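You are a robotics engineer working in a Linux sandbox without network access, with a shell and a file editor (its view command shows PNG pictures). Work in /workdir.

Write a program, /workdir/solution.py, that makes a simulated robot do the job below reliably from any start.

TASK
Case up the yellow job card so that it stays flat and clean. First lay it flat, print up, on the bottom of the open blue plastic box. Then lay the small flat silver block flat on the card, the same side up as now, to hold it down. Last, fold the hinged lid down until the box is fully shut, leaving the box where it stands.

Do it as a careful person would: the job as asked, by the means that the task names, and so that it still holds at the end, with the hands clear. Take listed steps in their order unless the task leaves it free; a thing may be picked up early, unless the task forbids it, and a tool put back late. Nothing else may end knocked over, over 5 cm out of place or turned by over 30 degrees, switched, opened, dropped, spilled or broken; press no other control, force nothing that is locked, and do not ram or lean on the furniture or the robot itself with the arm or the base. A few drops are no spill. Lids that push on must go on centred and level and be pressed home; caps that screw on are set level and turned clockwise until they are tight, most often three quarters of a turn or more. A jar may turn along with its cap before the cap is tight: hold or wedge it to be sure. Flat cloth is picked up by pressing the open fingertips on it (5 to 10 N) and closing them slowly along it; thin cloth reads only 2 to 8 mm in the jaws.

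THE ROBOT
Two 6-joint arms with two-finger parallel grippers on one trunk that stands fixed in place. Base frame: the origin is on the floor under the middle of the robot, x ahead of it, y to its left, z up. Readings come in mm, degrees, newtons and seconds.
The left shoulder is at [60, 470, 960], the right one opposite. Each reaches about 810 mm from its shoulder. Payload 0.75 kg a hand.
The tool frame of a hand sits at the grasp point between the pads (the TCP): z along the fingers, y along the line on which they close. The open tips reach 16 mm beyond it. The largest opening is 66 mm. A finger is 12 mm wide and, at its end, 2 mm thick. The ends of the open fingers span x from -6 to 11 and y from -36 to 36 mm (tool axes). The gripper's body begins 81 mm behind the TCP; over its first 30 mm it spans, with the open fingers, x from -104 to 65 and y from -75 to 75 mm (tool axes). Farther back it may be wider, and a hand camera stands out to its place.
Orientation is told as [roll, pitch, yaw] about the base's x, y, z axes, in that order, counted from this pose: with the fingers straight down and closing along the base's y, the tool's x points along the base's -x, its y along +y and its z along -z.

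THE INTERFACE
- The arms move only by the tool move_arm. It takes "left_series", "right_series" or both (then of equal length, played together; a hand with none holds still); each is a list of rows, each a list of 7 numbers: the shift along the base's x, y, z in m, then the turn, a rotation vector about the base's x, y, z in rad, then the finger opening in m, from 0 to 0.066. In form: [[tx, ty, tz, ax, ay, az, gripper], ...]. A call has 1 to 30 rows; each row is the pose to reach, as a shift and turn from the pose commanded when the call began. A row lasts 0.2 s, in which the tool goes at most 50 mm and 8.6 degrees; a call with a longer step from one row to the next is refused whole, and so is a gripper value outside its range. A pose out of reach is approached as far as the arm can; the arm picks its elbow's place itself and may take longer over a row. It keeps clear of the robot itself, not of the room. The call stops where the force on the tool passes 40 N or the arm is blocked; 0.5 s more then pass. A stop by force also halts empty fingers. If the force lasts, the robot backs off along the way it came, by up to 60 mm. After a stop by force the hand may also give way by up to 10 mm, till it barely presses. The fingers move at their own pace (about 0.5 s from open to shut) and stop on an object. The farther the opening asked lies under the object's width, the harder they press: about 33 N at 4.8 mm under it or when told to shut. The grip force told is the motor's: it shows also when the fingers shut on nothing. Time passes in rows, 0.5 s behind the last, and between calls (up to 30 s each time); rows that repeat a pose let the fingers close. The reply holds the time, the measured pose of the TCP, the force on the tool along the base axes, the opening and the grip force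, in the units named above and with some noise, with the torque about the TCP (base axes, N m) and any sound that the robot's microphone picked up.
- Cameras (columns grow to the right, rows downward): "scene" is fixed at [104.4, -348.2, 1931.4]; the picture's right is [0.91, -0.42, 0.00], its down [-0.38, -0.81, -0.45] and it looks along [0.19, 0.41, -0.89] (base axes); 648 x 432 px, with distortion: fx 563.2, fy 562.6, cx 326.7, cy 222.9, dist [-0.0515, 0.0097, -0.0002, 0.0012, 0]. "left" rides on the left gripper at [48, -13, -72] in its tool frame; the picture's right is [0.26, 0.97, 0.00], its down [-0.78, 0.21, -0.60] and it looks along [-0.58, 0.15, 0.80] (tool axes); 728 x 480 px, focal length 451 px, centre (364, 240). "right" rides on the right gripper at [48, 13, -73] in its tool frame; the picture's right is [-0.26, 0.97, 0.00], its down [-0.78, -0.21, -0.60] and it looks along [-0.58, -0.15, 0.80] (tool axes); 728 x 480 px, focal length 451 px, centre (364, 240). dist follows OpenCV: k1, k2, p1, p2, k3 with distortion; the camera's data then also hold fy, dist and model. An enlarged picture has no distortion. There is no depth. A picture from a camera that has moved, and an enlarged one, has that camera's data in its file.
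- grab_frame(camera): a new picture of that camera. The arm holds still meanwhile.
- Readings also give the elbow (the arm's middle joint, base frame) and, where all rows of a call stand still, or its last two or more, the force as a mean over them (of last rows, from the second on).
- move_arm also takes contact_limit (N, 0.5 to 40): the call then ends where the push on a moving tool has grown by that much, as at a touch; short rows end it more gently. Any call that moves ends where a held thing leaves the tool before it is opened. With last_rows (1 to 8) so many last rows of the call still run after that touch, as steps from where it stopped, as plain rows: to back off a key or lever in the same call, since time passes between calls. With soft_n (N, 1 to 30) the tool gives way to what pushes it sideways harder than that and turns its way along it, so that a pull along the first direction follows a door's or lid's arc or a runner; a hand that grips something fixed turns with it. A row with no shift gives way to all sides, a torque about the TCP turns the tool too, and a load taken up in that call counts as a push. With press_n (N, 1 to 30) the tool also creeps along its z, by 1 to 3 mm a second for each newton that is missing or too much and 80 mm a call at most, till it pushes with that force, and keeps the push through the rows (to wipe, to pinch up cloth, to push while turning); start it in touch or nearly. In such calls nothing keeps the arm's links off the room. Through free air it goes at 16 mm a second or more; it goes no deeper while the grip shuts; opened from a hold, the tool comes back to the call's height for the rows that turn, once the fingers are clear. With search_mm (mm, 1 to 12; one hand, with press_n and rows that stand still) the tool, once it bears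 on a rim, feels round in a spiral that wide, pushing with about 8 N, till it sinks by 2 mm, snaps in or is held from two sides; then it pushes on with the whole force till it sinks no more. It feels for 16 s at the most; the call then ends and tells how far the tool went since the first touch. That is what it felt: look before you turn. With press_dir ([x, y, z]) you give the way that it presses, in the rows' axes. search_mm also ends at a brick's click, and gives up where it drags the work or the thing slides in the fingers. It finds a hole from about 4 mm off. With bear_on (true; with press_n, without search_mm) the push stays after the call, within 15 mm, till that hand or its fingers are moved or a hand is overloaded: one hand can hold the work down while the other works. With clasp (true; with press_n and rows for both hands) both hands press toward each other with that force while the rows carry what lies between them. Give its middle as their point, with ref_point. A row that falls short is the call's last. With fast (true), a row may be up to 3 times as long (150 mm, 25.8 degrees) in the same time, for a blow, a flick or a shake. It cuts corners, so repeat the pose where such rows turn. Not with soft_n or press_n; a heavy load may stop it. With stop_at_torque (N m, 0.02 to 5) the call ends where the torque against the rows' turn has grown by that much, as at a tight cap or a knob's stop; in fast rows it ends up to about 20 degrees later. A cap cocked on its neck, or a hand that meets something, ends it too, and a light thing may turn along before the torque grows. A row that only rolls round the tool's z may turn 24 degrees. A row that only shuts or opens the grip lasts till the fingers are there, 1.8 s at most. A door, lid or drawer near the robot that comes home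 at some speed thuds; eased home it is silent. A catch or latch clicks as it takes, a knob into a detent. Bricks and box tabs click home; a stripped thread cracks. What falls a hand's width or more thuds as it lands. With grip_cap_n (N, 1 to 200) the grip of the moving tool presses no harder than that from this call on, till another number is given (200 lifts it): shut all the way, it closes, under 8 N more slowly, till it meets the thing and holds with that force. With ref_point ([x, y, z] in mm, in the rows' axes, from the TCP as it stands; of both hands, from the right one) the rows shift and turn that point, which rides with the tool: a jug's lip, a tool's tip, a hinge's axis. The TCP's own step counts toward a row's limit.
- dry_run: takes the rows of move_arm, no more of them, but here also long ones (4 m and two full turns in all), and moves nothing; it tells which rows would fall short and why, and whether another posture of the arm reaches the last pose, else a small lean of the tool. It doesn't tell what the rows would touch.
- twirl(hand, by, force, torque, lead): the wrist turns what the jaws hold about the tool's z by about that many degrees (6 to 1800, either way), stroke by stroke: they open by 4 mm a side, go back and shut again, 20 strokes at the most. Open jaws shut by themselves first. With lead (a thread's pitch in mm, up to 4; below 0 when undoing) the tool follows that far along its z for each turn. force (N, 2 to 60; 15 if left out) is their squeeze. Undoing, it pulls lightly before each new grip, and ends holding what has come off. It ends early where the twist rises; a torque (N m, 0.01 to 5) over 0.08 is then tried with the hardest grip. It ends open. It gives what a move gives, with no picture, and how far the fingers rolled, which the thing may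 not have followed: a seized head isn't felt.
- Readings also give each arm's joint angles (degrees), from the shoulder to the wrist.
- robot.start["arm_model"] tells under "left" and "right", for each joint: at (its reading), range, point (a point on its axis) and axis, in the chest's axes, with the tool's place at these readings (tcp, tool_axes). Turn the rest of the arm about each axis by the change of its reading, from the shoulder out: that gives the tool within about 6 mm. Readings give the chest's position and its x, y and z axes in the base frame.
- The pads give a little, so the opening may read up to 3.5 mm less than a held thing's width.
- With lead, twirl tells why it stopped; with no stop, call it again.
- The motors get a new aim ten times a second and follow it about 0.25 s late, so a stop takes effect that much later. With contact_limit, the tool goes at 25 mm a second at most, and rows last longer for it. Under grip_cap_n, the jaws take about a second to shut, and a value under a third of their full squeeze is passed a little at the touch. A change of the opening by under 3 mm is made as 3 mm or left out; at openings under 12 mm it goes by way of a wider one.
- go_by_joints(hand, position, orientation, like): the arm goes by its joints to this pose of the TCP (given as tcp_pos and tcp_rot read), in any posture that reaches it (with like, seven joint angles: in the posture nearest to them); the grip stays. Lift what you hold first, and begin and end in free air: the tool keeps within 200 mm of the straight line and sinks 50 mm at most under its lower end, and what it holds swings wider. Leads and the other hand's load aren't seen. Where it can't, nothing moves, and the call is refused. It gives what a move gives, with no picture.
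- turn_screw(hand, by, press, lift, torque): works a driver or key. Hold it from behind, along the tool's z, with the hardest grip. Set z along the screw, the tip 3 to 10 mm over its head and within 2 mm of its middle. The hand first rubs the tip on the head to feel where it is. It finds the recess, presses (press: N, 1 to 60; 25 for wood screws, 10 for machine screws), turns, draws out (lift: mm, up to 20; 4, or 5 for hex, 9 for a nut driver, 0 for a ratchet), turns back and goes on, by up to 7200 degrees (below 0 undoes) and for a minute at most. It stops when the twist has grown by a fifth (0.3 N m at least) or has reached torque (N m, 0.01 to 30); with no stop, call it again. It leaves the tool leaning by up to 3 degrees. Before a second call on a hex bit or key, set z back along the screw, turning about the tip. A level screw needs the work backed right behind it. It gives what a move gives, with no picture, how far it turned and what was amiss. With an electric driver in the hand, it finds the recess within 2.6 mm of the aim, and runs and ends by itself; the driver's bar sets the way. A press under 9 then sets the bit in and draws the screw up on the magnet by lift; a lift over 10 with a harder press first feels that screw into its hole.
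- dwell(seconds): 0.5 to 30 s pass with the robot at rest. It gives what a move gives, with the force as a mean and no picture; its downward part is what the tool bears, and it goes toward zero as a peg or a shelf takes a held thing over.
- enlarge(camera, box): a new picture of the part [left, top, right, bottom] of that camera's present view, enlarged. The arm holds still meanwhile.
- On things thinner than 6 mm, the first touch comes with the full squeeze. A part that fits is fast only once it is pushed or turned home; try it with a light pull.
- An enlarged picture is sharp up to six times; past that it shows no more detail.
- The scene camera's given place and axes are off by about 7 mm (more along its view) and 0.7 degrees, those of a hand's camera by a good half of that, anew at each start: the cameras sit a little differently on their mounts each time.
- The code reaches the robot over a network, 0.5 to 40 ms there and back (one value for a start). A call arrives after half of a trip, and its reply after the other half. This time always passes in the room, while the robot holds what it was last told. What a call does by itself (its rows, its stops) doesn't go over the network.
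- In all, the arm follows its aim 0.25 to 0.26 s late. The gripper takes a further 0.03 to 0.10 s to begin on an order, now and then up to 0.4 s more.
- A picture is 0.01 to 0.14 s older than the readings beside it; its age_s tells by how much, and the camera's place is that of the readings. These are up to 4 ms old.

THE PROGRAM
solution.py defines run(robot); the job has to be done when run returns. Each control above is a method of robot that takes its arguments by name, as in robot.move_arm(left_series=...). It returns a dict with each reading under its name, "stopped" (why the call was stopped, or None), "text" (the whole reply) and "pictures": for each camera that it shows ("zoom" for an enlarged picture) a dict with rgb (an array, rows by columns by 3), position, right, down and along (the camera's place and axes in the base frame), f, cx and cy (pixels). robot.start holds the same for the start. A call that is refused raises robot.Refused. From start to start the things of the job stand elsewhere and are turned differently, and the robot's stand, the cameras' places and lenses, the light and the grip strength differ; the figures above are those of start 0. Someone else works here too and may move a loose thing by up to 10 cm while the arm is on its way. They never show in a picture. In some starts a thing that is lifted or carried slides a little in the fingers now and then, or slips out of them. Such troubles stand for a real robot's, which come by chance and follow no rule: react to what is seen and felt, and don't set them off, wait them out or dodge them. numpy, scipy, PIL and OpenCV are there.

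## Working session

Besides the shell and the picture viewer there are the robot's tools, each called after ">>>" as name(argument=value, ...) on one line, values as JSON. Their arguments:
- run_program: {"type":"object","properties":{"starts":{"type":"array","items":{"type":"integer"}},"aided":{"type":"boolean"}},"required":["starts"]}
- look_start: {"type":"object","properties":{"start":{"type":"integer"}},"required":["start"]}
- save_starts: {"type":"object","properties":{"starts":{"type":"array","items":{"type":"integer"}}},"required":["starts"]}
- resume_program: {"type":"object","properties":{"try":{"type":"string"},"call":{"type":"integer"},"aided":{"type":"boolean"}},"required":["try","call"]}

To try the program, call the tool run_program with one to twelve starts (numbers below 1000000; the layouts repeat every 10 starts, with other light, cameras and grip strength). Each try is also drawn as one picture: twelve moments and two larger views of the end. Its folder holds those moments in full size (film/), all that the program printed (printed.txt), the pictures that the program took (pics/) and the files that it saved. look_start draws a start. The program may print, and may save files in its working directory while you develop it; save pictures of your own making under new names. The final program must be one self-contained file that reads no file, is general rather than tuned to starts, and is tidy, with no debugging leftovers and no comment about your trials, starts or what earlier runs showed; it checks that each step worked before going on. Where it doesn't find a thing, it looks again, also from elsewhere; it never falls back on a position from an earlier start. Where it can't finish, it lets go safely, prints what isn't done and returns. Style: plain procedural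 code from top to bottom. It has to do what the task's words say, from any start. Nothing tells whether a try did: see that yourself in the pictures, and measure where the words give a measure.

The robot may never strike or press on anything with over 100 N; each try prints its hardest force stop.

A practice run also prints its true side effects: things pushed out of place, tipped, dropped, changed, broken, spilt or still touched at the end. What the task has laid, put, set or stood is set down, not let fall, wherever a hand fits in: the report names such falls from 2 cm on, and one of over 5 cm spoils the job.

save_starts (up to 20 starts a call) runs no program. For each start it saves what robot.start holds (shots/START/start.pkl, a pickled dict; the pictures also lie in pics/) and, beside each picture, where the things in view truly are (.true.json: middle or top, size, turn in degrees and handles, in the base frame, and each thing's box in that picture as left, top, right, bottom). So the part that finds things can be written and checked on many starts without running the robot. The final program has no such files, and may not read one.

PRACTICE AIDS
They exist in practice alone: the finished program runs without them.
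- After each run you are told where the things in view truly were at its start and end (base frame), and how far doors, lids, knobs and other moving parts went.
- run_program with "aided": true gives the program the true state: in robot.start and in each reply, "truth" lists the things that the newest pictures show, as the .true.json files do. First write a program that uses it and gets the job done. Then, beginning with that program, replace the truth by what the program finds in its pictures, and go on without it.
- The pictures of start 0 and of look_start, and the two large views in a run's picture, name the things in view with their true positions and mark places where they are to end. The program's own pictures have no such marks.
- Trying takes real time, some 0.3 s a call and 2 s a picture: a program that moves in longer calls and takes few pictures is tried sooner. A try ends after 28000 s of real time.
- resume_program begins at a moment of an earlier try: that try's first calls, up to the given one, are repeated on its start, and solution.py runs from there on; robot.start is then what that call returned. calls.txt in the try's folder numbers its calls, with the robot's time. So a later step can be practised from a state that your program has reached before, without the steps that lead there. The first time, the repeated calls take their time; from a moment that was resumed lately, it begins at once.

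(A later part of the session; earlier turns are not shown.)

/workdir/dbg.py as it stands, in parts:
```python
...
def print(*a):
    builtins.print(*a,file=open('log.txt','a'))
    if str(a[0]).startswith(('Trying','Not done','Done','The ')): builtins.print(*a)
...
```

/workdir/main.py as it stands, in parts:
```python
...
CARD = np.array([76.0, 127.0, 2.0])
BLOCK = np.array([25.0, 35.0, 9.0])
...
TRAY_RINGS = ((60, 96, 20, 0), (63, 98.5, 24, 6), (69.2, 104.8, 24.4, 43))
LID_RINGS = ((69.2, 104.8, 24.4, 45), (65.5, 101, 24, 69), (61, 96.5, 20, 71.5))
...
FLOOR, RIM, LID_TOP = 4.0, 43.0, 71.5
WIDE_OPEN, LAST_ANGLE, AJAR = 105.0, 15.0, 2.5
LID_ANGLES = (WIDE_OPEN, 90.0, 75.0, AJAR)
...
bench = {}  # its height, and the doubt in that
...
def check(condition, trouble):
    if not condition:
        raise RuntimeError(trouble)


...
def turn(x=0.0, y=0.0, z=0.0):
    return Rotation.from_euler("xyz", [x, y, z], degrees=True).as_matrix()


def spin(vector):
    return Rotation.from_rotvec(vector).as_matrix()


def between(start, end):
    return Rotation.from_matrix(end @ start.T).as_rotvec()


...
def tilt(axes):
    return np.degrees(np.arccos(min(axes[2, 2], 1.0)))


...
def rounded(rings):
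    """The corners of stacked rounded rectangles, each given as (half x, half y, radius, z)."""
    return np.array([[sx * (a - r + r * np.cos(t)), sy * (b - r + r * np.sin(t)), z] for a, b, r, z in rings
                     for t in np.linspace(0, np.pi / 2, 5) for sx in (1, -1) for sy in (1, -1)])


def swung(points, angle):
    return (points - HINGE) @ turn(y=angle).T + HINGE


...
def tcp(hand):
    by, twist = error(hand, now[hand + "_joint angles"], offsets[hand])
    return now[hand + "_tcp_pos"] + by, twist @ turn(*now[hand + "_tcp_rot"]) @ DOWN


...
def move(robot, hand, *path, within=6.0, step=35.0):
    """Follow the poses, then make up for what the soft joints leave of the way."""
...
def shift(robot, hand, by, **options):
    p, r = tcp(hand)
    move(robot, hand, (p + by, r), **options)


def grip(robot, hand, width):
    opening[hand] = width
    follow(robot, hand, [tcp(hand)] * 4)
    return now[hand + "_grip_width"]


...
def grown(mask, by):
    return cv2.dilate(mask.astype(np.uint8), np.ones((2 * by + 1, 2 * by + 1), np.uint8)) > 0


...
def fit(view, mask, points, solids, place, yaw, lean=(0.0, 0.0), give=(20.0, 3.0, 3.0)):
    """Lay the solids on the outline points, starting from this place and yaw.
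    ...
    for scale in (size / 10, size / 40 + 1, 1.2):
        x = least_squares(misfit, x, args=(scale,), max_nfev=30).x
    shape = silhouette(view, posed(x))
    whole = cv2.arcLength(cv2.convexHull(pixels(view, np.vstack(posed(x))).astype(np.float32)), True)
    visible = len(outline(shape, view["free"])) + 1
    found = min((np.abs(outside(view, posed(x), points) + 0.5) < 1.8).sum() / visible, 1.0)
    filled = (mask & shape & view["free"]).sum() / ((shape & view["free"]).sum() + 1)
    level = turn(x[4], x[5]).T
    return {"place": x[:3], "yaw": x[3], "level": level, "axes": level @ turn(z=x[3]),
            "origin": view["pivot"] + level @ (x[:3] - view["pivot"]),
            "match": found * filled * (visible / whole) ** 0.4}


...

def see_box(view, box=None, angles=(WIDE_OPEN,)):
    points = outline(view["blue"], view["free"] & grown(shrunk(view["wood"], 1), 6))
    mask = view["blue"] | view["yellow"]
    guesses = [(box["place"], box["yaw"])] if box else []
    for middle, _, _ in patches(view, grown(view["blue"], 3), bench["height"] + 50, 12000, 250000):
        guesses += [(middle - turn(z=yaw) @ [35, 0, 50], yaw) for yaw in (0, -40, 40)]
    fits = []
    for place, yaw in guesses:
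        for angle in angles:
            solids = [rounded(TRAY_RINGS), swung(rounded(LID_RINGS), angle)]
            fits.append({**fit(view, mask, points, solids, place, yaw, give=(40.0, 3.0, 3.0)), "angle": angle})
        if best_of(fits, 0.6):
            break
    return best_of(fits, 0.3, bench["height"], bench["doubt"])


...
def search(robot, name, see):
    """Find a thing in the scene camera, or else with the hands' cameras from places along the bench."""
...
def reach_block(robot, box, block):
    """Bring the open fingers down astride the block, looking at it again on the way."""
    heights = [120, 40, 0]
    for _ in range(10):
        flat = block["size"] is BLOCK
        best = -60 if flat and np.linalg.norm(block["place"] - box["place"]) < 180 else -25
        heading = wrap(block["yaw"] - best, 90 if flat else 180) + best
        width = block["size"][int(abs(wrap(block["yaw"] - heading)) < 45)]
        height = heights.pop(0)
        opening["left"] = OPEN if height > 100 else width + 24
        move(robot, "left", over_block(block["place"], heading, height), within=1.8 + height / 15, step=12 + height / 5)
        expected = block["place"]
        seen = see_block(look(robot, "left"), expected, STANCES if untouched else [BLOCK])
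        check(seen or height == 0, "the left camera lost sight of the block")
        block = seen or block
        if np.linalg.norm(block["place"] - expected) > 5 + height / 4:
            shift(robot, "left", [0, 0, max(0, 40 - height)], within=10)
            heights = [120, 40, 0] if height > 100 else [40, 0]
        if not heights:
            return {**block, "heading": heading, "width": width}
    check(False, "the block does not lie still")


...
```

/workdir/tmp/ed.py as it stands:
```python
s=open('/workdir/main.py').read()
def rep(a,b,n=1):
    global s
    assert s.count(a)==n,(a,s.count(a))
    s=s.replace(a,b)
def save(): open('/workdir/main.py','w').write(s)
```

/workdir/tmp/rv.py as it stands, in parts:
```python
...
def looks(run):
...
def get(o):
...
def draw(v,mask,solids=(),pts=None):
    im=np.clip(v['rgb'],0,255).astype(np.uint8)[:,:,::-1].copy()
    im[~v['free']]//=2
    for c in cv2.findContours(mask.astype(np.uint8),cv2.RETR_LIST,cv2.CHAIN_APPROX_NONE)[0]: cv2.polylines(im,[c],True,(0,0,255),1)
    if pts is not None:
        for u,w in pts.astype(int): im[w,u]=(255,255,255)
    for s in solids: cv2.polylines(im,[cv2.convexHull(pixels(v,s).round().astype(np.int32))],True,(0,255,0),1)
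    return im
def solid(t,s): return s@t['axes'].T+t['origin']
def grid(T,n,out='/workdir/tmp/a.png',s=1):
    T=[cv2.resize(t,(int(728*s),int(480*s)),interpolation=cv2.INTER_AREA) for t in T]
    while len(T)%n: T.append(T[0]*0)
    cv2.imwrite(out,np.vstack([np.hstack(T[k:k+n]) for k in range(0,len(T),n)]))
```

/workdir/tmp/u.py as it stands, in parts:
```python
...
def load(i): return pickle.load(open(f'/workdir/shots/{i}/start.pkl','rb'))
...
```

View /workdir/tmp/a.png

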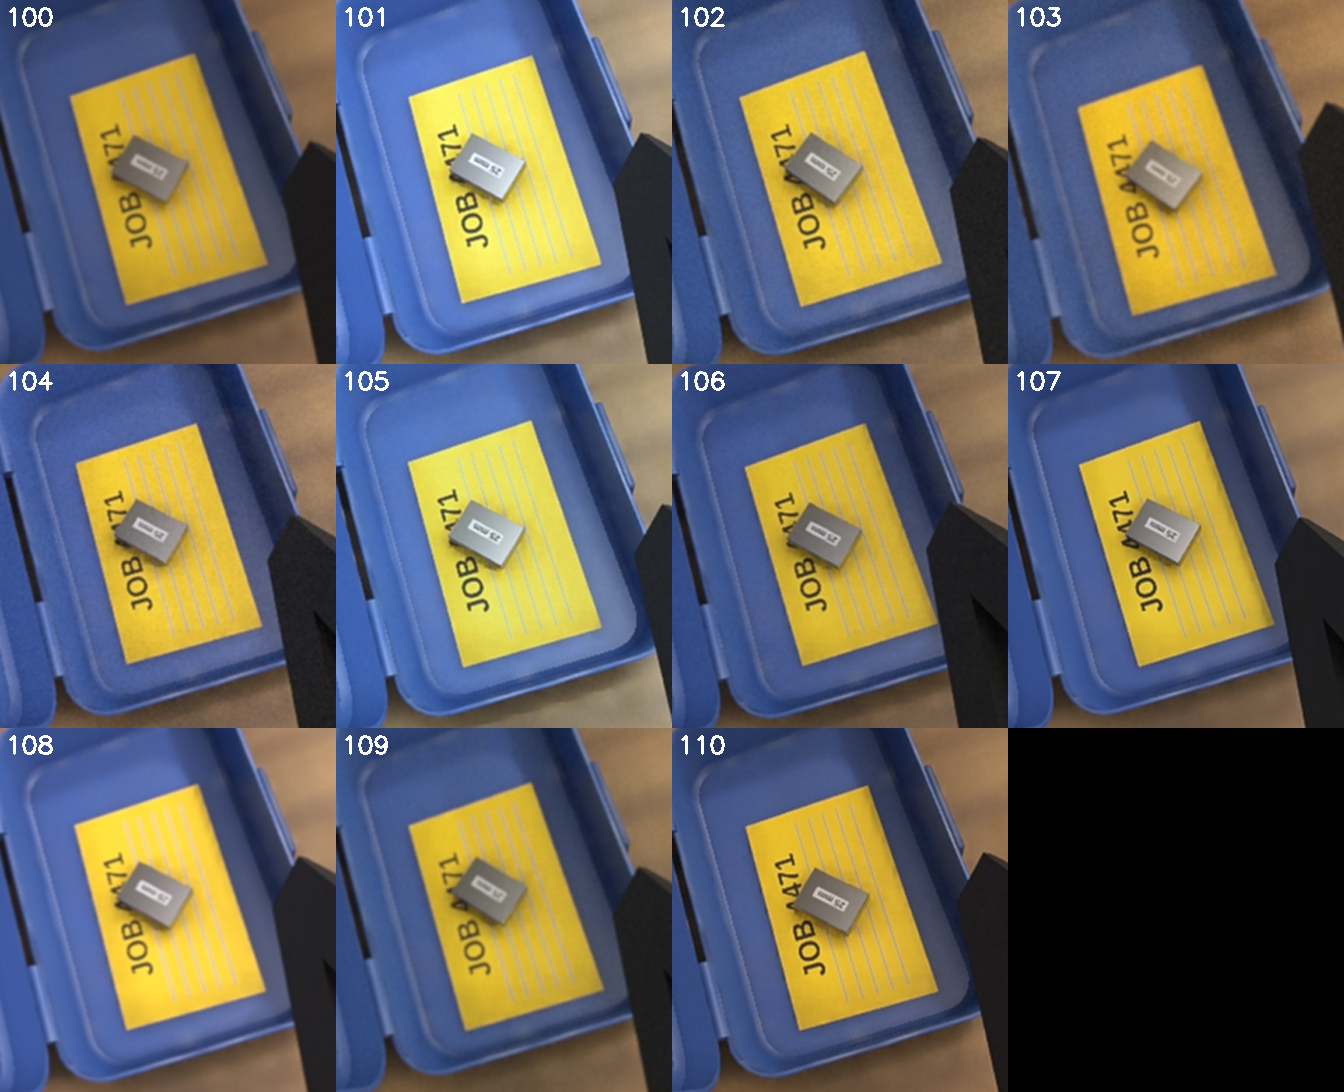

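```bash
cd /workdir/tmp && cat > t12.py <<'E'
from rv import *
T=[]
for s,n in ((105,'120_left'),(105,'122_left'),(105,'128_left'),(110,'123_left'),(110,'125_left'),(110,'127_left')):
    T.append(cv2.imread(f'/workdir/runs/036_start{s}/pics/{n}.png'))
bench.update(height=910,doubt=200)
for n in('000_scene','005_scene','010_scene'):
    v=get(dict(file=f'/workdir/runs/036_start107/pics/{n}.png',cam='scene'))
    b=see_box(v,angles=LID_ANGLES); print(n,b and (b['place'],b['yaw'],b['match'],b['angle']))
    T.append(draw(v,v['blue'],[solid(b,rounded(TRAY_RINGS)),solid(b,swung(rounded(LID_RINGS),b['angle']))] if b else []))
grid(T,3,s=0.7)
E
python3 t12.py
```

```text
000_scene (array([467.7,  22.4, 899. ]), np.float64(0.10781337409420595), np.float64(0.8804177025815291), 105.0)
005_scene (array([716. ,   6.4, 967.2]), np.float64(-0.016350065827157034), np.float64(0.8546193926135903), 90.0)
010_scene (array([467.9,  19.5, 899.6]), np.float64(0.11140328040351788), np.float64(0.882273418768891), 105.0)
```

View /workdir/tmp/a.png

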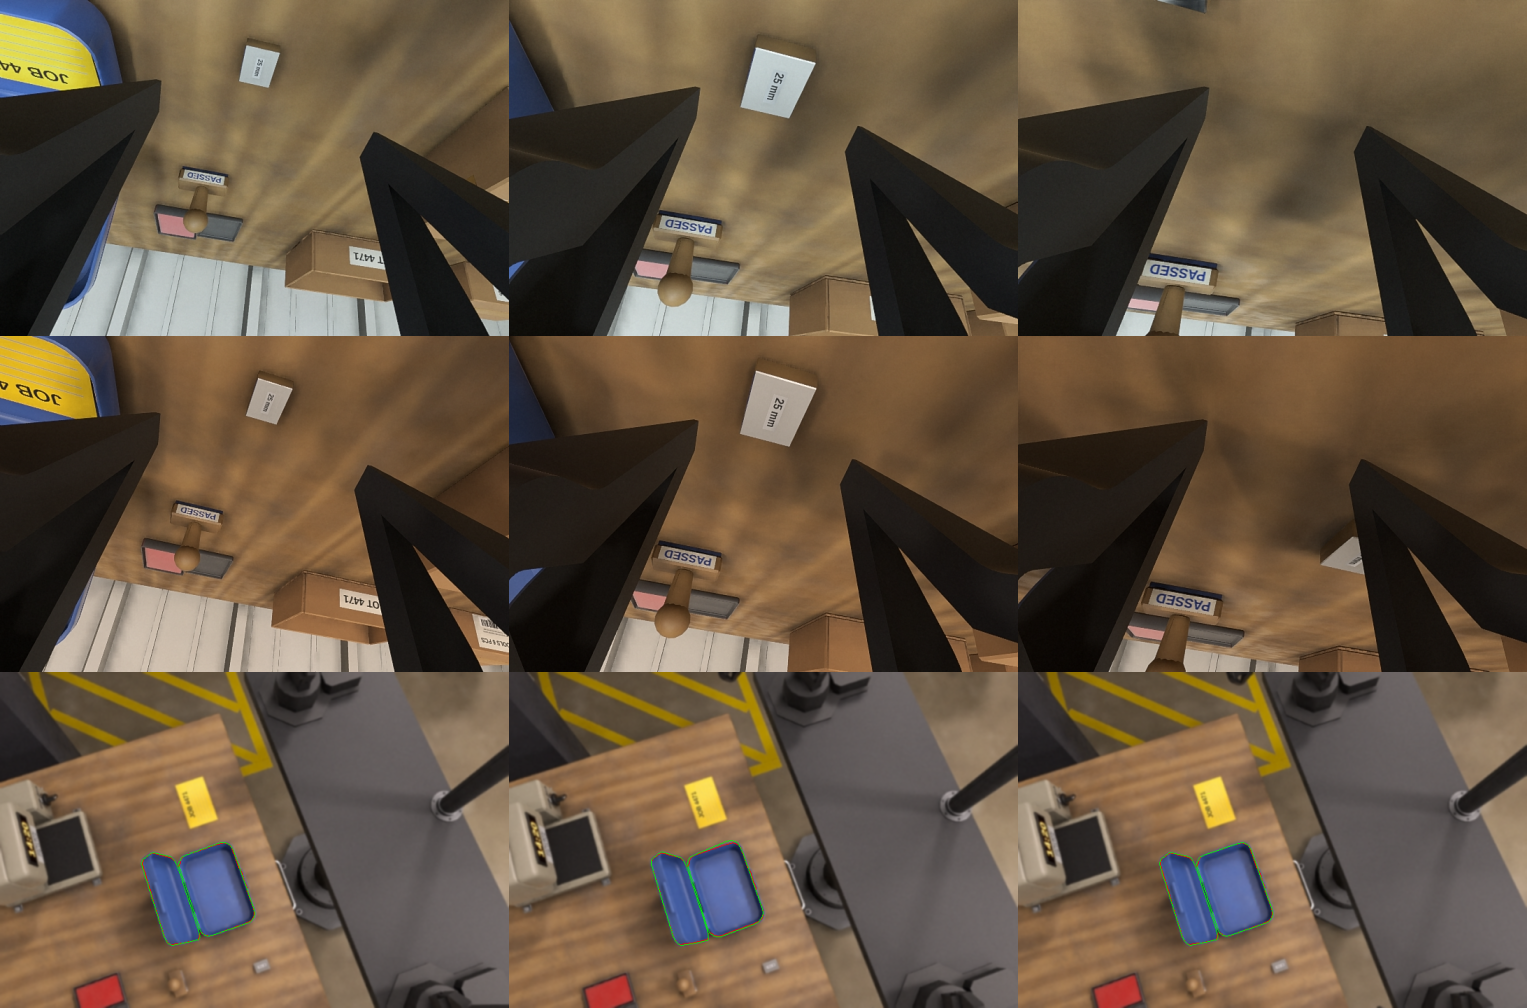

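```bash
cd /workdir/tmp && cat > t13.py <<'E'
from rv import *
import multiprocessing as mp
def job(f):
    bench.update(height=910,doubt=200)
    v=get(dict(file=f,cam='scene')); rec=[]
    g=main.fit
    def spy(*a,**k):
        r=g(*a,**k); rec.append(r); return r
    main.fit=spy
    b=see_box(v,angles=LID_ANGLES); main.fit=g
    return f,b and (b['place'],b['angle'],b['match'],tilt(b['level'])),[(round(r['match'],2),round(tilt(r['level']),1) if 'level' in r else 0) for r in rec]
F=['/workdir/runs/036_start107/pics/005_scene.png']+sorted(glob.glob('/workdir/runs/03[1-6]*/pics/0[02][056]_scene.png'))+sorted(glob.glob('/workdir/shots/*/pics/*scene.png'))
R=mp.Pool(2).map(job,F)
print(len(R)); print(R[0])
ok=[r for r in R if r[1] and r[1][1]==105]
print('tilt of right fits',np.percentile([r[1][3] for r in ok],[50,90,100]),'match',np.percentile([r[1][2] for r in ok],[0,10,50])*100)
M=[(r[2][0][0]-max(x[0] for x in r[2][1:4]),r[0][9:40],r[2][:4]) for r in R if len(r[2])>=4]
for m in sorted(M)[:12]: print(round(m[0],2),m[1:])
print([ (r[0][9:40],r[1]) for r in R if not r[1] or r[1][1]!=105])
E
time python3 t13.py | cut -c1-400
```

```text
110
('/workdir/runs/036_start107/pics/005_scene.png', (array([716. ,   6.4, 967.2]), 90.0, np.float64(0.8546193926135903), np.float64(13.811750269623019)), [(np.float64(0.78), np.float64(0.3)), (np.float64(0.85), np.float64(13.8)), (np.float64(0.5), np.float64(0.2)), (np.float64(0.69), np.float64(0.4))])
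tilt of right fits [0.5 0.9 1.4] match [66.  85.1 92.8]
-0.07 ('runs/036_start107/pics/005_scen', [(np.float64(0.78), np.float64(0.3)), (np.float64(0.85), np.float64(13.8)), (np.float64(0.5), np.float64(0.2)), (np.float64(0.69), np.float64(0.4))])
-0.07 ('runs/036_start107/pics/005_scen', [(np.float64(0.78), np.float64(0.3)), (np.float64(0.85), np.float64(13.8)), (np.float64(0.5), np.float64(0.2)), (np.float64(0.69), np.float64(0.4))])
-0.03 ('shots/16/pics/000_scene.png', [(np.float64(0.82), np.float64(1.1)), (np.float64(0.85), np.float64(14.9)), (np.float64(0.48), np.float64(2.5)), (np.float64(0.67), np.float64(0.2))])
0.02 ('runs/036_start107/pics/000_scen', [(np.float64(0.88), np.float64(0.2)), (np.float64(0.86), np.float64(13.8)), (np.float64(0.51), np.float64(0.2)), (np.float64(0.69), np.float64(0.5))])
0.03 ('runs/032_start89/pics/005_scene', [(np.float64(0.84), np.float64(0.3)), (np.float64(0.81), np.float64(13.0)), (np.float64(0.19), np.float64(1.7)), (np.float64(0.69), np.float64(0.9))])
0.03 ('runs/034_start89/pics/005_scene', [(np.float64(0.84), np.float64(0.3)), (np.float64(0.81), np.float64(13.0)), (np.float64(0.19), np.float64(1.7)), (np.float64(0.69), np.float64(0.9))])
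0.03 ('shots/5/pics/000_scene.png', [(np.float64(0.89), np.float64(0.9)), (np.float64(0.86), np.float64(14.4)), (np.float64(0.6), np.float64(0.6)), (np.float64(0.69), np.float64(0.2))])
0.04 ('runs/032_start89/pics/026_scene', [(np.float64(0.84), np.float64(0.3)), (np.float64(0.8), np.float64(13.0)), (np.float64(0.2), np.float64(1.5)), (np.float64(0.68), np.float64(0.9))])
0.04 ('runs/034_start89/pics/026_scene', [(np.float64(0.84), np.float64(0.3)), (np.float64(0.8), np.float64(13.0)), (np.float64(0.2), np.float64(1.5)), (np.float64(0.68), np.float64(0.9))])
0.04 ('shots/14/pics/000_scene.png', [(np.float64(0.93), np.float64(0.8)), (np.float64(0.89), np.float64(14.6)), (np.float64(0.55), np.float64(0.9)), (np.float64(0.68), np.float64(0.4))])
0.05 ('runs/031_start84/pics/006_scene', [(np.float64(0.94), np.float64(0.6)), (np.float64(0.89), np.float64(13.6)), (np.float64(0.56), np.float64(1.1)), (np.float64(0.68), np.float64(0.2))])
0.05 ('runs/031_start84/pics/000_scene', [(np.float64(0.93), np.float64(0.6)), (np.float64(0.88), np.float64(13.6)), (np.float64(0.56), np.float64(1.3)), (np.float64(0.69), np.float64(0.2))])
[('runs/036_start107/pics/005_scen', (array([716. ,   6.4, 967.2]), 90.0, np.float64(0.8546193926135903), np.float64(13.811750269623019))), ('runs/036_start107/pics/005_scen', (array([716. ,   6.4, 967.2]), 90.0, np.float64(0.8546193926135903), np.float64(13.811750269623019))), ('shots/16/pics/000_scene.png', (array([684.4,   5.4, 977.4]), 90.0, np.float64(0.8471874554999158), np.float64(14.941748
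real	0m15.672s
user	0m27.933s
sys	0m0.524s
```

```bash
cd /workdir && python3 - <<'E'
exec(open('tmp/ed.py').read())
rep('''def see_box(view, box=None, angles=(WIDE_OPEN,)):
''','''def see_box(view, box=None, angles=(WIDE_OPEN,)):
    """The box, with that one of the lid's angles which covers most of the blue with the least lean."""
''')
rep('''            fits.append({**fit(view, mask, points, solids, place, yaw, give=(40.0, 3.0, 3.0)), "angle": angle})
''','''            found = fit(view, mask, points, solids, place, yaw, give=(40.0, 3.0, 3.0))
            if found["match"] and len(angles) > 1:
                blue, shape = view["blue"] & view["free"], found["shape"]
                covered = (blue & shape).sum() / ((blue & grown(shape, int(shape.sum() ** 0.5 / 2))).sum() + 1)
                found["match"] *= covered * (1 - tilt(found["level"]) / 50)
            fits.append({**found, "angle": angle})
''')
rep('''"axes": level @ turn(z=x[3]),
''','''"axes": level @ turn(z=x[3]), "shape": shape,
''')
rep('''        flat = block["size"] is BLOCK
        best = -60 if flat and np.linalg.norm(block["place"] - box["place"]) < 180 else -25
''','''        flat, apart = block["size"] is BLOCK, np.linalg.norm(block["place"] - box["place"])
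        best = -60 if flat and apart < 180 else -25
''')
rep('''        check(seen or height == 0, "the left camera lost sight of the block")
''','''        mirrors_lid = height == 0 and apart < 70
        check(seen or mirrors_lid, "the left camera lost sight of the block")
''')
save()
E
cd tmp && cat > t14.py <<'E'
from rv import *
import multiprocessing as mp, main_v6
def job(a):
    o,box,want=a
    bench.update(height=905,doubt=200 if o['cam']=='scene' else 40); main_v6.bench.update(bench)
    v=get(o); out=[]
    for M in (main_v6,main):
        rec=[]; g=M.best_of
        def spy(fits,*a): rec[:]=fits; return g(fits,*a)
        M.best_of=spy; b=M.see_box(v,box,LID_ANGLES); M.best_of=g
        rec=[r for r in rec if r['match'] and abs(r['place'][2]-905)<bench['doubt']]
        out+=[max([r['match'] for r in rec if r['angle']==want]+[0]),max([r['match'] for r in rec if r['angle']!=want]+[0])]
    return o['cam'],want,o['file'][14:45],out
J=[(dict(file=f,cam='scene'),None,105) for f in sorted(glob.glob('/workdir/runs/03[1-6]*/pics/0[02][056]_scene.png'))+sorted(glob.glob('/workdir/shots/*/pics/*scene.png'))]
for r in sorted(glob.glob('/workdir/runs/03[134]_*')+glob.glob('/workdir/runs/02[0-2]_*')):
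    for o in looks(r.split('/')[-1]):
        m=re.search(r'see_box \[(.*?)\] yaw (\S+) .* (\S+)$',' '.join(k for k in o['rest'] if 'see_box' in k))
        if 'sight_box' in o['head'] and m: J.append((o,{'place':np.array(m[1].split(),float),'yaw':float(m[2])},float(m[3])))
R=mp.Pool(2).map(job,J)
for key in sorted({r[:2] for r in R}):
    A=np.array([r[3] for r in R if r[:2]==key])*100; print(key,len(A))
    for n,k in(('old',0),('new',2)): print('  ',n,'right',np.percentile(A[:,k],[0,5,50]),'margin',np.percentile(A[:,k]-A[:,k+1],[0,5,50]))
E
time python3 t14.py
```

```text
('right', 2.5) 62
   old right [63.7 64.7 70.4] margin [38.2 41.4 46.8]
   new right [56.2 59.1 64.1] margin [36.2 38.2 42.9]
('right', 105.0) 62
   old right [39.7 42.4 54. ] margin [ 0.7  1.5 13.8]
   new right [35.5 38.1 48.6] margin [ 1.5  1.6 19.7]
('scene', 105) 109
   old right [65.9 77.3 92.7] margin [-7.   4.1 18.7]
   new right [65.  75.5 90.9] margin [15.8 25.3 33.9]
real	2m1.472s
user	3m54.501s
sys	0m1.184s
```

```bash
cd /workdir/tmp && cat > t15.py <<'E'
from rv import *
import multiprocessing as mp
def job(a):
    o,box,want,n=a
    bench.update(height=905,doubt=40)
    v=get(o); rec=[]; g=main.best_of
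    def spy(fits,*a): rec[:]=fits; return g(fits,*a)
    main.best_of=spy; b=main.see_box(v,box,LID_ANGLES); main.best_of=g
    rec=[r for r in rec if r['match'] and abs(r['place'][2]-905)<bench['doubt']]
    a=max((r for r in rec if r['angle']==want),key=lambda r:r['match']); w=max((r for r in rec if r['angle']!=want),key=lambda r:r['match'],default=None)
    return n,round(a['match']-(w['match'] if w else 0),2),round(a['match'],2),w and (w['angle'],(w['place']-a['place']).round().tolist(),round(tilt(w['level'])),round(tilt(a['level']))),o['file'],o
J=[]
for r in sorted(glob.glob('/workdir/runs/03[134]_*')+glob.glob('/workdir/runs/020_*')):
    for o in looks(r.split('/')[-1]):
        m=re.search(r'see_box \[(.*?)\] yaw (\S+) .* (\S+)$',' '.join(k for k in o['rest'] if 'see_box' in k))
        if 'sight_box' in o['head'] and m and float(m[3])==105: J.append((o,{'place':np.array(m[1].split(),float),'yaw':float(m[2])},105,'lower_lid' in o['head']))
R=sorted(mp.Pool(2).map(job,J),key=lambda r:r[:2])
for n in (False,True):
    for r in [r for r in R if r[0]==n][:7]: print(*r[:4],r[4][14:])
grid([cv2.imread([r for r in R if r[0]==n][k][4]) for n in(False,True) for k in (0,-1)],2,s=0.7)
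E
python3 t15.py
```

```text
False 0.02 0.43 (90.0, [-0.0, -0.0, -1.0], 3, 3) 020_start24/pics/127_right.png
False 0.02 0.39 (90.0, [1.0, 2.0, 2.0], 3, 3) 034_start88/pics/178_right.png
False 0.03 0.4 (90.0, [0.0, 2.0, 1.0], 5, 5) 020_start21/pics/135_right.png
False 0.03 0.38 (90.0, [1.0, 1.0, 1.0], 4, 5) 020_start29/pics/118_right.png
False 0.03 0.37 (90.0, [0.0, 0.0, 0.0], 10, 10) 034_start90/pics/179_right.png
False 0.04 0.35 (90.0, [3.0, -0.0, 1.0], 9, 9) 020_start0/pics/146_right.png
False 0.04 0.4 (90.0, [1.0, 1.0, 1.0], 2, 2) 031_start82/pics/177_right.png
True 0.24 0.46 (90.0, [33.0, -10.0, 13.0], 9, 10) 034_start90/pics/181_right.png
True 0.26 0.49 (90.0, [28.0, 10.0, 20.0], 7, 3) 020_start32/pics/115_right.png
True 0.27 0.51 (90.0, [29.0, 12.0, 21.0], 7, 3) 034_start92/pics/197_right.png
True 0.28 0.51 (90.0, [50.0, -8.0, 3.0], 11, 10) 020_start0/pics/149_right.png
True 0.29 0.48 (90.0, [26.0, 10.0, 24.0], 11, 7) 020_start21/pics/138_right.png
True 0.29 0.53 (90.0, [43.0, 5.0, 5.0], 8, 5) 034_start89/pics/180_right.png
True 0.3 0.53 (90.0, [31.0, 10.0, 19.0], 7, 2) 031_start82/pics/179_right.png
```

View /workdir/tmp/a.png

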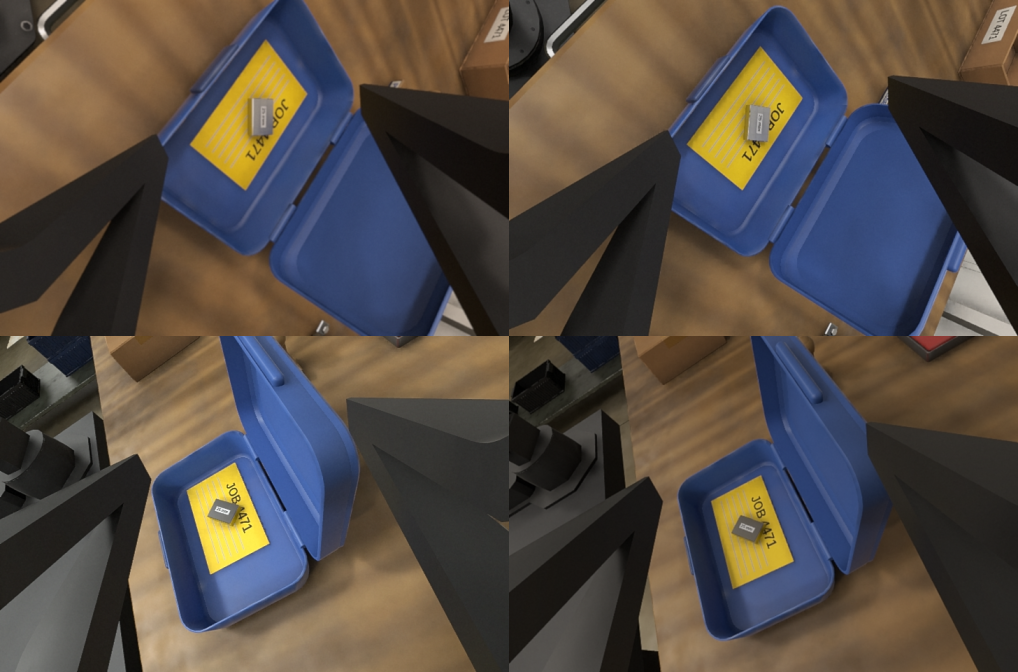

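```bash
cd /workdir && sed -i 's/return best_of(fits, 0.3, bench\["height"\], bench\["doubt"\])/return best_of(fits, 0.25, bench["height"], bench["doubt"])/' main.py && grep -n "0.25, bench" main.py && cp main.py main_v7.py && cat > e13.py <<'E'

_lay=lay_card
pending=[1]
def lay_card(robot, box, frame):
    if pending[0]:
        pending[0]-=1
        s=float(np.random.default_rng(int(robot.start['pictures']['scene']['rgb'].sum())).choice([0,.3,.6,1,1.3]))
        half=CARD[1]/2; sloped=turn(x=-30); p,r=tcp("right")
        level, axes = frame @ turn(z=-np.degrees(np.arctan2(frame[1, 0], frame[0, 0]))), frame.T @ r
        hold=box["place"]+[-4,-125,RIM+32]+sloped@[-12,7-2*half,0]; R=level@sloped@axes
        move(robot,"right",(p+s*(hold-p)*[min(s,1)/max(s,.01),1,min(s,1)/max(s,.01)],spin(min(s,1)*between(r,R))@r),step=25)
        grip(robot,"right",30)
        shift(robot,"right",-40*tcp("right")[1][:,2],within=30)
        check(False,f"INJECTED card drop {s}")
    _lay(robot,box,frame)
def put_block(robot): pass
def shut_lid(robot): pass
E
cat main.py dbg.py e13.py > solution.py; python3 - <<'E'
import pickle,numpy as np
for k in range(20,40):
    s=pickle.load(open(f'/workdir/shots/{k}/start.pkl','rb')); print(k,np.random.default_rng(int(s['pictures']['scene']['rgb'].sum())).choice([0,.3,.6,1,1.3]),end='; ')
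E
```

```text
406:    return best_of(fits, 0.25, bench["height"], bench["doubt"])
20 0.3; 21 1.0; 22 0.6; 23 0.3; 24 1.3; 25 0.3; 26 1.3; 27 0.6; 28 0.0; 29 0.3; 30 0.6; 31 1.0; 32 0.0; 33 0.3; 34 1.0; 35 0.3; 36 1.0; 37 0.3; 38 0.0; 39 0.6; 
```

>>> run_program(starts=[28,23,22,21,24], aided=true)

```text
start 28: the program ran to its end; ended at 495 s after 415 calls; force stops 0; side effects: job card on the floor; job card was dropped, not set down; job card was let fall 89 cm into its place; picture: runs/037_start28/film.png
truly, at the start (base frame, mm): job card middle [440.0, -220.0, 901.0], turned -90.0 degrees; lunch box top [460.0, 20.0, 904.0], turned -90.0 degrees; gauge block middle [420.0, 230.0, 904.0], turned 0.0 degrees; lunch box lid middle [572.0, 20.0, 1010.0], turned to 105.0 degrees (shut 0.0, open 105.0); lunch box middle [460.0, 20.0, 921.0], turned -90.0 degrees
truly, at the end (base frame, mm): lunch box top [460.0, 20.0, 904.0], turned -90.0 degrees; gauge block middle [420.0, 230.0, 904.0], turned 0.0 degrees; lunch box lid middle [572.0, 20.0, 1010.0], turned to 105.0 degrees (shut 0.0, open 105.0); parts carton middle [460.0, 520.0, 935.0], turned -88.0 degrees; rubber stamp middle [620.0, 200.0, 939.0], turned -90.0 degrees
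truly, parts that move: lunch box lid turns from 0 (shut) to 105 (open) degrees: 105 at the start, 105 to 105 on the way, 105 at the end; stamps drawer slides from 0 (shut) to 368 (open) mm: 0 at the start, 0 to 0 on the way, 0 at the end; job clock punch button slides from 0 (shut) to 5 (open) mm: -0 at the start, -0 to -0 on the way, -0 at the end; job clock mode dial turns from 0 (shut) to 70 (open) degrees: -0 at the start, -0 to -0 on the way, -0 at the end
Trying to lay the card in the box: INJECTED card drop 0.0
Trying to lay the card in the box: the card is not to be seen
Trying to lay the card in the box: the card is not to be seen
Trying to lay the card in the box: the card is not to be seen
Trying to lay the card in the box: the card is not to be seen
Trying to lay the card in the box: the card is not to be seen
Trying to lay the card in the box: the card is not to be seen
Trying to lay the card in the box: the card is not to be seen
Trying to lay the card in the box: the card is not to be seen
Not done: lay the card in the box; lay the block on the card; shut the lid

start 23: the program ran to its end; ended at 170 s after 137 calls; force stops 0; side effects: none; picture: runs/037_start23/film.png
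truly, at the start (base frame, mm): job card middle [390.0, -270.0, 901.0], turned -90.0 degrees; lunch box top [410.0, -30.0, 904.0], turned -90.0 degrees; gauge block middle [370.0, 180.0, 904.0], turned 0.0 degrees; lunch box lid middle [522.0, -30.0, 1010.0], turned to 105.0 degrees (shut 0.0, open 105.0); parts carton middle [410.0, 470.0, 935.0], turned -88.0 degrees; lunch box middle [410.0, -30.0, 921.0], turned -90.0 degrees; parts carton middle [410.0, 730.0, 935.0], turned -90.0 degrees
truly, at the end (base frame, mm): job card middle [410.0, -14.0, 905.0], turned -90.0 degrees; lunch box top [410.0, -30.0, 904.0], turned -90.0 degrees; gauge block middle [370.0, 180.0, 904.0], turned 0.0 degrees; lunch box lid middle [522.0, -30.0, 1010.0], turned to 105.0 degrees (shut 0.0, open 105.0); lunch box middle [410.0, -30.0, 922.0], turned -90.0 degrees; rubber stamp middle [570.0, 150.0, 939.0], turned -90.0 degrees; stamps drawer middle [446.0, 0.0, 764.0], slid to 0.0 (shut 0.0, open 368.0); ink pad middle [750.0, 150.0, 908.0], turned 0.0 degrees; parts carton middle [410.0, 470.0, 935.0], turned -88.0 degrees
truly, parts that move: lunch box lid turns from 0 (shut) to 105 (open) degrees: 105 at the start, 105 to 105 on the way, 105 at the end; stamps drawer slides from 0 (shut) to 368 (open) mm: 0 at the start, 0 to 0 on the way, 0 at the end; job clock punch button slides from 0 (shut) to 5 (open) mm: -0 at the start, -0 to -0 on the way, -0 at the end; job clock mode dial turns from 0 (shut) to 70 (open) degrees: -0 at the start, -0 to -0 on the way, -0 at the end
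Trying to lay the card in the box: INJECTED card drop 0.3
Done: the card lies under the block in the shut box.

start 22: the program ran to its end; ended at 190 s after 148 calls; force stops 0; side effects: none; picture: runs/037_start22/film.png
truly, at the start (base frame, mm): job card middle [390.0, -270.0, 901.0], turned -90.0 degrees; lunch box top [410.0, -30.0, 904.0], turned -90.0 degrees; gauge block middle [370.0, 180.0, 904.0], turned 0.0 degrees; lunch box lid middle [522.0, -30.0, 1010.0], turned to 105.0 degrees (shut 0.0, open 105.0); parts carton middle [410.0, 470.0, 935.0], turned -88.0 degrees; lunch box middle [410.0, -30.0, 921.0], turned -90.0 degrees; parts carton middle [410.0, 730.0, 935.0], turned -90.0 degrees
truly, at the end (base frame, mm): job card middle [410.0, -8.0, 905.0], turned -90.0 degrees; lunch box top [410.0, -30.0, 904.0], turned -90.0 degrees; gauge block middle [370.0, 180.0, 904.0], turned 0.0 degrees; lunch box lid middle [522.0, -30.0, 1010.0], turned to 105.0 degrees (shut 0.0, open 105.0); lunch box middle [410.0, -30.0, 922.0], turned -90.0 degrees; rubber stamp middle [570.0, 150.0, 939.0], turned -90.0 degrees; stamps drawer middle [446.0, 0.0, 764.0], slid to 0.0 (shut 0.0, open 368.0); ink pad middle [750.0, 150.0, 908.0], turned 0.0 degrees; parts carton middle [410.0, 470.0, 935.0], turned -88.0 degrees
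truly, parts that move: lunch box lid turns from 0 (shut) to 105 (open) degrees: 105 at the start, 105 to 105 on the way, 105 at the end; stamps drawer slides from 0 (shut) to 368 (open) mm: 0 at the start, 0 to 0 on the way, 0 at the end; job clock punch button slides from 0 (shut) to 5 (open) mm: -0 at the start, -0 to -0 on the way, -0 at the end; job clock mode dial turns from 0 (shut) to 70 (open) degrees: -0 at the start, -0 to -0 on the way, -0 at the end
Trying to lay the card in the box: INJECTED card drop 0.6
Done: the card lies under the block in the shut box.

start 21: the program ran to its end; ended at 218 s after 182 calls; force stops 2, the hardest at 40 N; side effects: job card was dropped, not set down; job card doesn't lie flat; job card was let fall 7 cm into its place; picture: runs/037_start21/film.png
truly, at the start (base frame, mm): job card middle [440.0, -220.0, 901.0], turned -90.0 degrees; lunch box top [460.0, 20.0, 904.0], turned -90.0 degrees; gauge block middle [420.0, 230.0, 904.0], turned 0.0 degrees; lunch box lid middle [572.0, 20.0, 1010.0], turned to 105.0 degrees (shut 0.0, open 105.0); lunch box middle [460.0, 20.0, 921.0], turned -90.0 degrees
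truly, at the end (base frame, mm): job card middle [500.0, -35.0, 929.0], turned -90.0 degrees; lunch box top [498.0, 29.0, 904.0], turned -84.0 degrees; gauge block middle [420.0, 230.0, 904.0], turned 0.0 degrees; lunch box lid middle [609.0, 41.0, 1010.0], turned to 105.0 degrees (shut 0.0, open 105.0); parts carton middle [460.0, 520.0, 935.0], turned -88.0 degrees; rubber stamp middle [620.0, 200.0, 939.0], turned -90.0 degrees
truly, parts that move: lunch box lid turns from 0 (shut) to 105 (open) degrees: 105 at the start, 105 to 105 on the way, 105 at the end; stamps drawer slides from 0 (shut) to 368 (open) mm: 0 at the start, 0 to 0 on the way, 0 at the end; job clock punch button slides from 0 (shut) to 5 (open) mm: -0 at the start, -0 to -0 on the way, -0 at the end; job clock mode dial turns from 0 (shut) to 70 (open) degrees: -0 at the start, -0 to -0 on the way, -0 at the end
Trying to lay the card in the box: INJECTED card drop 1.3
Trying to lay the card in the box: stopped in row 5 (right hand): the force on the tool passed its limit at 40 N (the readings are from after the stop); the commanded pose is now the measured one
Trying to lay the card in the box: stopped in row 2 (right hand): the force on the tool passed its limit at 40 N (the readings are from after the stop); the commanded pose is now the measured one
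Trying to lay the card in the box: the right arm does not reach that far
Trying to lay the card in the box: the right arm does not reach that far
Trying to lay the card in the box: the right arm does not reach that far
Trying to lay the card in the box: the right arm does not reach that far
Trying to lay the card in the box: the right arm does not reach that far
Trying to lay the card in the box: the right arm does not reach that far
Not done: lay the card in the box; lay the block on the card; shut the lid

start 24: the program ran to its end; ended at 200 s after 161 calls; force stops 0; side effects: none; picture: runs/037_start24/film.png
truly, at the start (base frame, mm): job card middle [440.0, -220.0, 901.0], turned -90.0 degrees; lunch box top [460.0, 20.0, 904.0], turned -90.0 degrees; gauge block middle [420.0, 230.0, 904.0], turned 0.0 degrees; lunch box lid middle [572.0, 20.0, 1010.0], turned to 105.0 degrees (shut 0.0, open 105.0); parts carton middle [460.0, 520.0, 935.0], turned -88.0 degrees; parts carton middle [460.0, 780.0, 935.0], turned -90.0 degrees
truly, at the end (base frame, mm): job card middle [460.0, 36.0, 905.0], turned -91.0 degrees; lunch box top [460.0, 20.0, 904.0], turned -90.0 degrees; gauge block middle [420.0, 230.0, 904.0], turned 0.0 degrees; lunch box lid middle [572.0, 20.0, 1010.0], turned to 105.0 degrees (shut 0.0, open 105.0); lunch box middle [460.0, 20.0, 922.0], turned -90.0 degrees; rubber stamp middle [620.0, 200.0, 939.0], turned -90.0 degrees; stamps drawer middle [496.0, 50.0, 764.0], slid to 0.0 (shut 0.0, open 368.0); ink pad middle [800.0, 200.0, 908.0], turned 0.0 degrees
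truly, parts that move: lunch box lid turns from 0 (shut) to 105 (open) degrees: 105 at the start, 105 to 105 on the way, 105 at the end; stamps drawer slides from 0 (shut) to 368 (open) mm: 0 at the start, 0 to 0 on the way, 0 at the end; job clock punch button slides from 0 (shut) to 5 (open) mm: -0 at the start, -0 to -0 on the way, -0 at the end; job clock mode dial turns from 0 (shut) to 70 (open) degrees: -0 at the start, -0 to -0 on the way, -0 at the end
Trying to lay the card in the box: INJECTED card drop 1.3
Done: the card lies under the block in the shut box.
```

```bash
cd /workdir && for s in 21 24 22; do echo == $s; grep -A22 INJECTED runs/037_start$s/log.txt | grep "TRUE\|see_card" | cut -c1-120 | head -6; done; grep "see_card" runs/037_start21/log.txt | tail -4
```

```text
== 21
   TRUE  card [457.0, -48.0, 930.0] -98.0 t23 | block [420.0, 230.0, 904.0] 0.0 t0 | x lid [572.0, 20.0, 1010.0] 105.0 t
   TRUE  card [457.0, -48.0, 930.0] -98.0 t23 | block [420.0, 230.0, 904.0] 0.0 t0 | x lid [572.0, 20.0, 1010.0] 105.0 t
   see_card_in origin [ -3.5 -67.5  31.5] rpy [-22.2  -3.   -6.6] m 0.95
   TRUE  card [457.0, -48.0, 930.0] -98.0 t23 | block [420.0, 230.0, 904.0] 0.0 t0 | x lid [572.0, 20.0, 1010.0] 105.0 t
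   see_card [438.6 -38.  906.8] yaw -3.1 lean [-0.5 -1.4] m 0.63 
   TRUE  card [457.0, -48.0, 930.0] -98.0 t23 | block [420.0, 230.0, 904.0] 0.0 t0 | x lid [572.0, 20.0, 1010.0] 105.0 t
== 24
   TRUE  card [454.0, -165.0, 901.0] -91.0 t0 | block [420.0, 230.0, 904.0] 0.0 t0 | x lid [572.0, 20.0, 1010.0] 105.0 t
   TRUE  card [454.0, -165.0, 901.0] -91.0 t0 | block [420.0, 230.0, 904.0] 0.0 t0 | x lid [572.0, 20.0, 1010.0] 105.0 t
   see_card_in None
   TRUE  card [454.0, -165.0, 901.0] -91.0 t0 | block [420.0, 230.0, 904.0] 0.0 t0 | x lid [572.0, 20.0, 1010.0] 105.0 t
   see_card [ 443.4 -155.2  902.8] yaw -2.1 lean [-0.2 -0.3] m 0.94 
   TRUE  card [454.0, -165.0, 901.0] -91.0 t0 | block [420.0, 230.0, 904.0] 0.0 t0 | x lid [572.0, 20.0, 1010.0] 105.0 t
== 22
   TRUE  card [390.0, -329.0, 901.0] -92.0 t0 | block [370.0, 180.0, 904.0] 0.0 t0 | x lid [522.0, -30.0, 1010.0] 105.0 
   TRUE  card [390.0, -329.0, 901.0] -92.0 t0 | block [370.0, 180.0, 904.0] 0.0 t0 | x lid [522.0, -30.0, 1010.0] 105.0 
   see_card_in None
   TRUE  card [390.0, -329.0, 901.0] -92.0 t0 | block [370.0, 180.0, 904.0] 0.0 t0 | x lid [522.0, -30.0, 1010.0] 105.0 
   see_card [ 395.2 -332.9  899.2] yaw -2.4 lean [ 0.1 -0.1] m 0.85 
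   TRUE  card [390.0, -329.0, 901.0] -92.0 t0 | block [370.0, 180.0, 904.0] 0.0 t0 | x lid [522.0, -30.0, 1010.0] 105.0 
   see_card_in origin [ -5.1 -62.9  30.8] rpy [-20.9  -2.2  -4.9] m 0.95
   see_card [491.9 -30.9 896.7] yaw 7.3 lean [-0.4 -1.1] m 0.64 
   see_card_in origin [ -5.  -63.   30.7] rpy [-21.1  -2.1  -5.1] m 0.95
   see_card [491.3 -31.8 896.8] yaw 7.4 lean [-0.4 -1.1] m 0.65 
```

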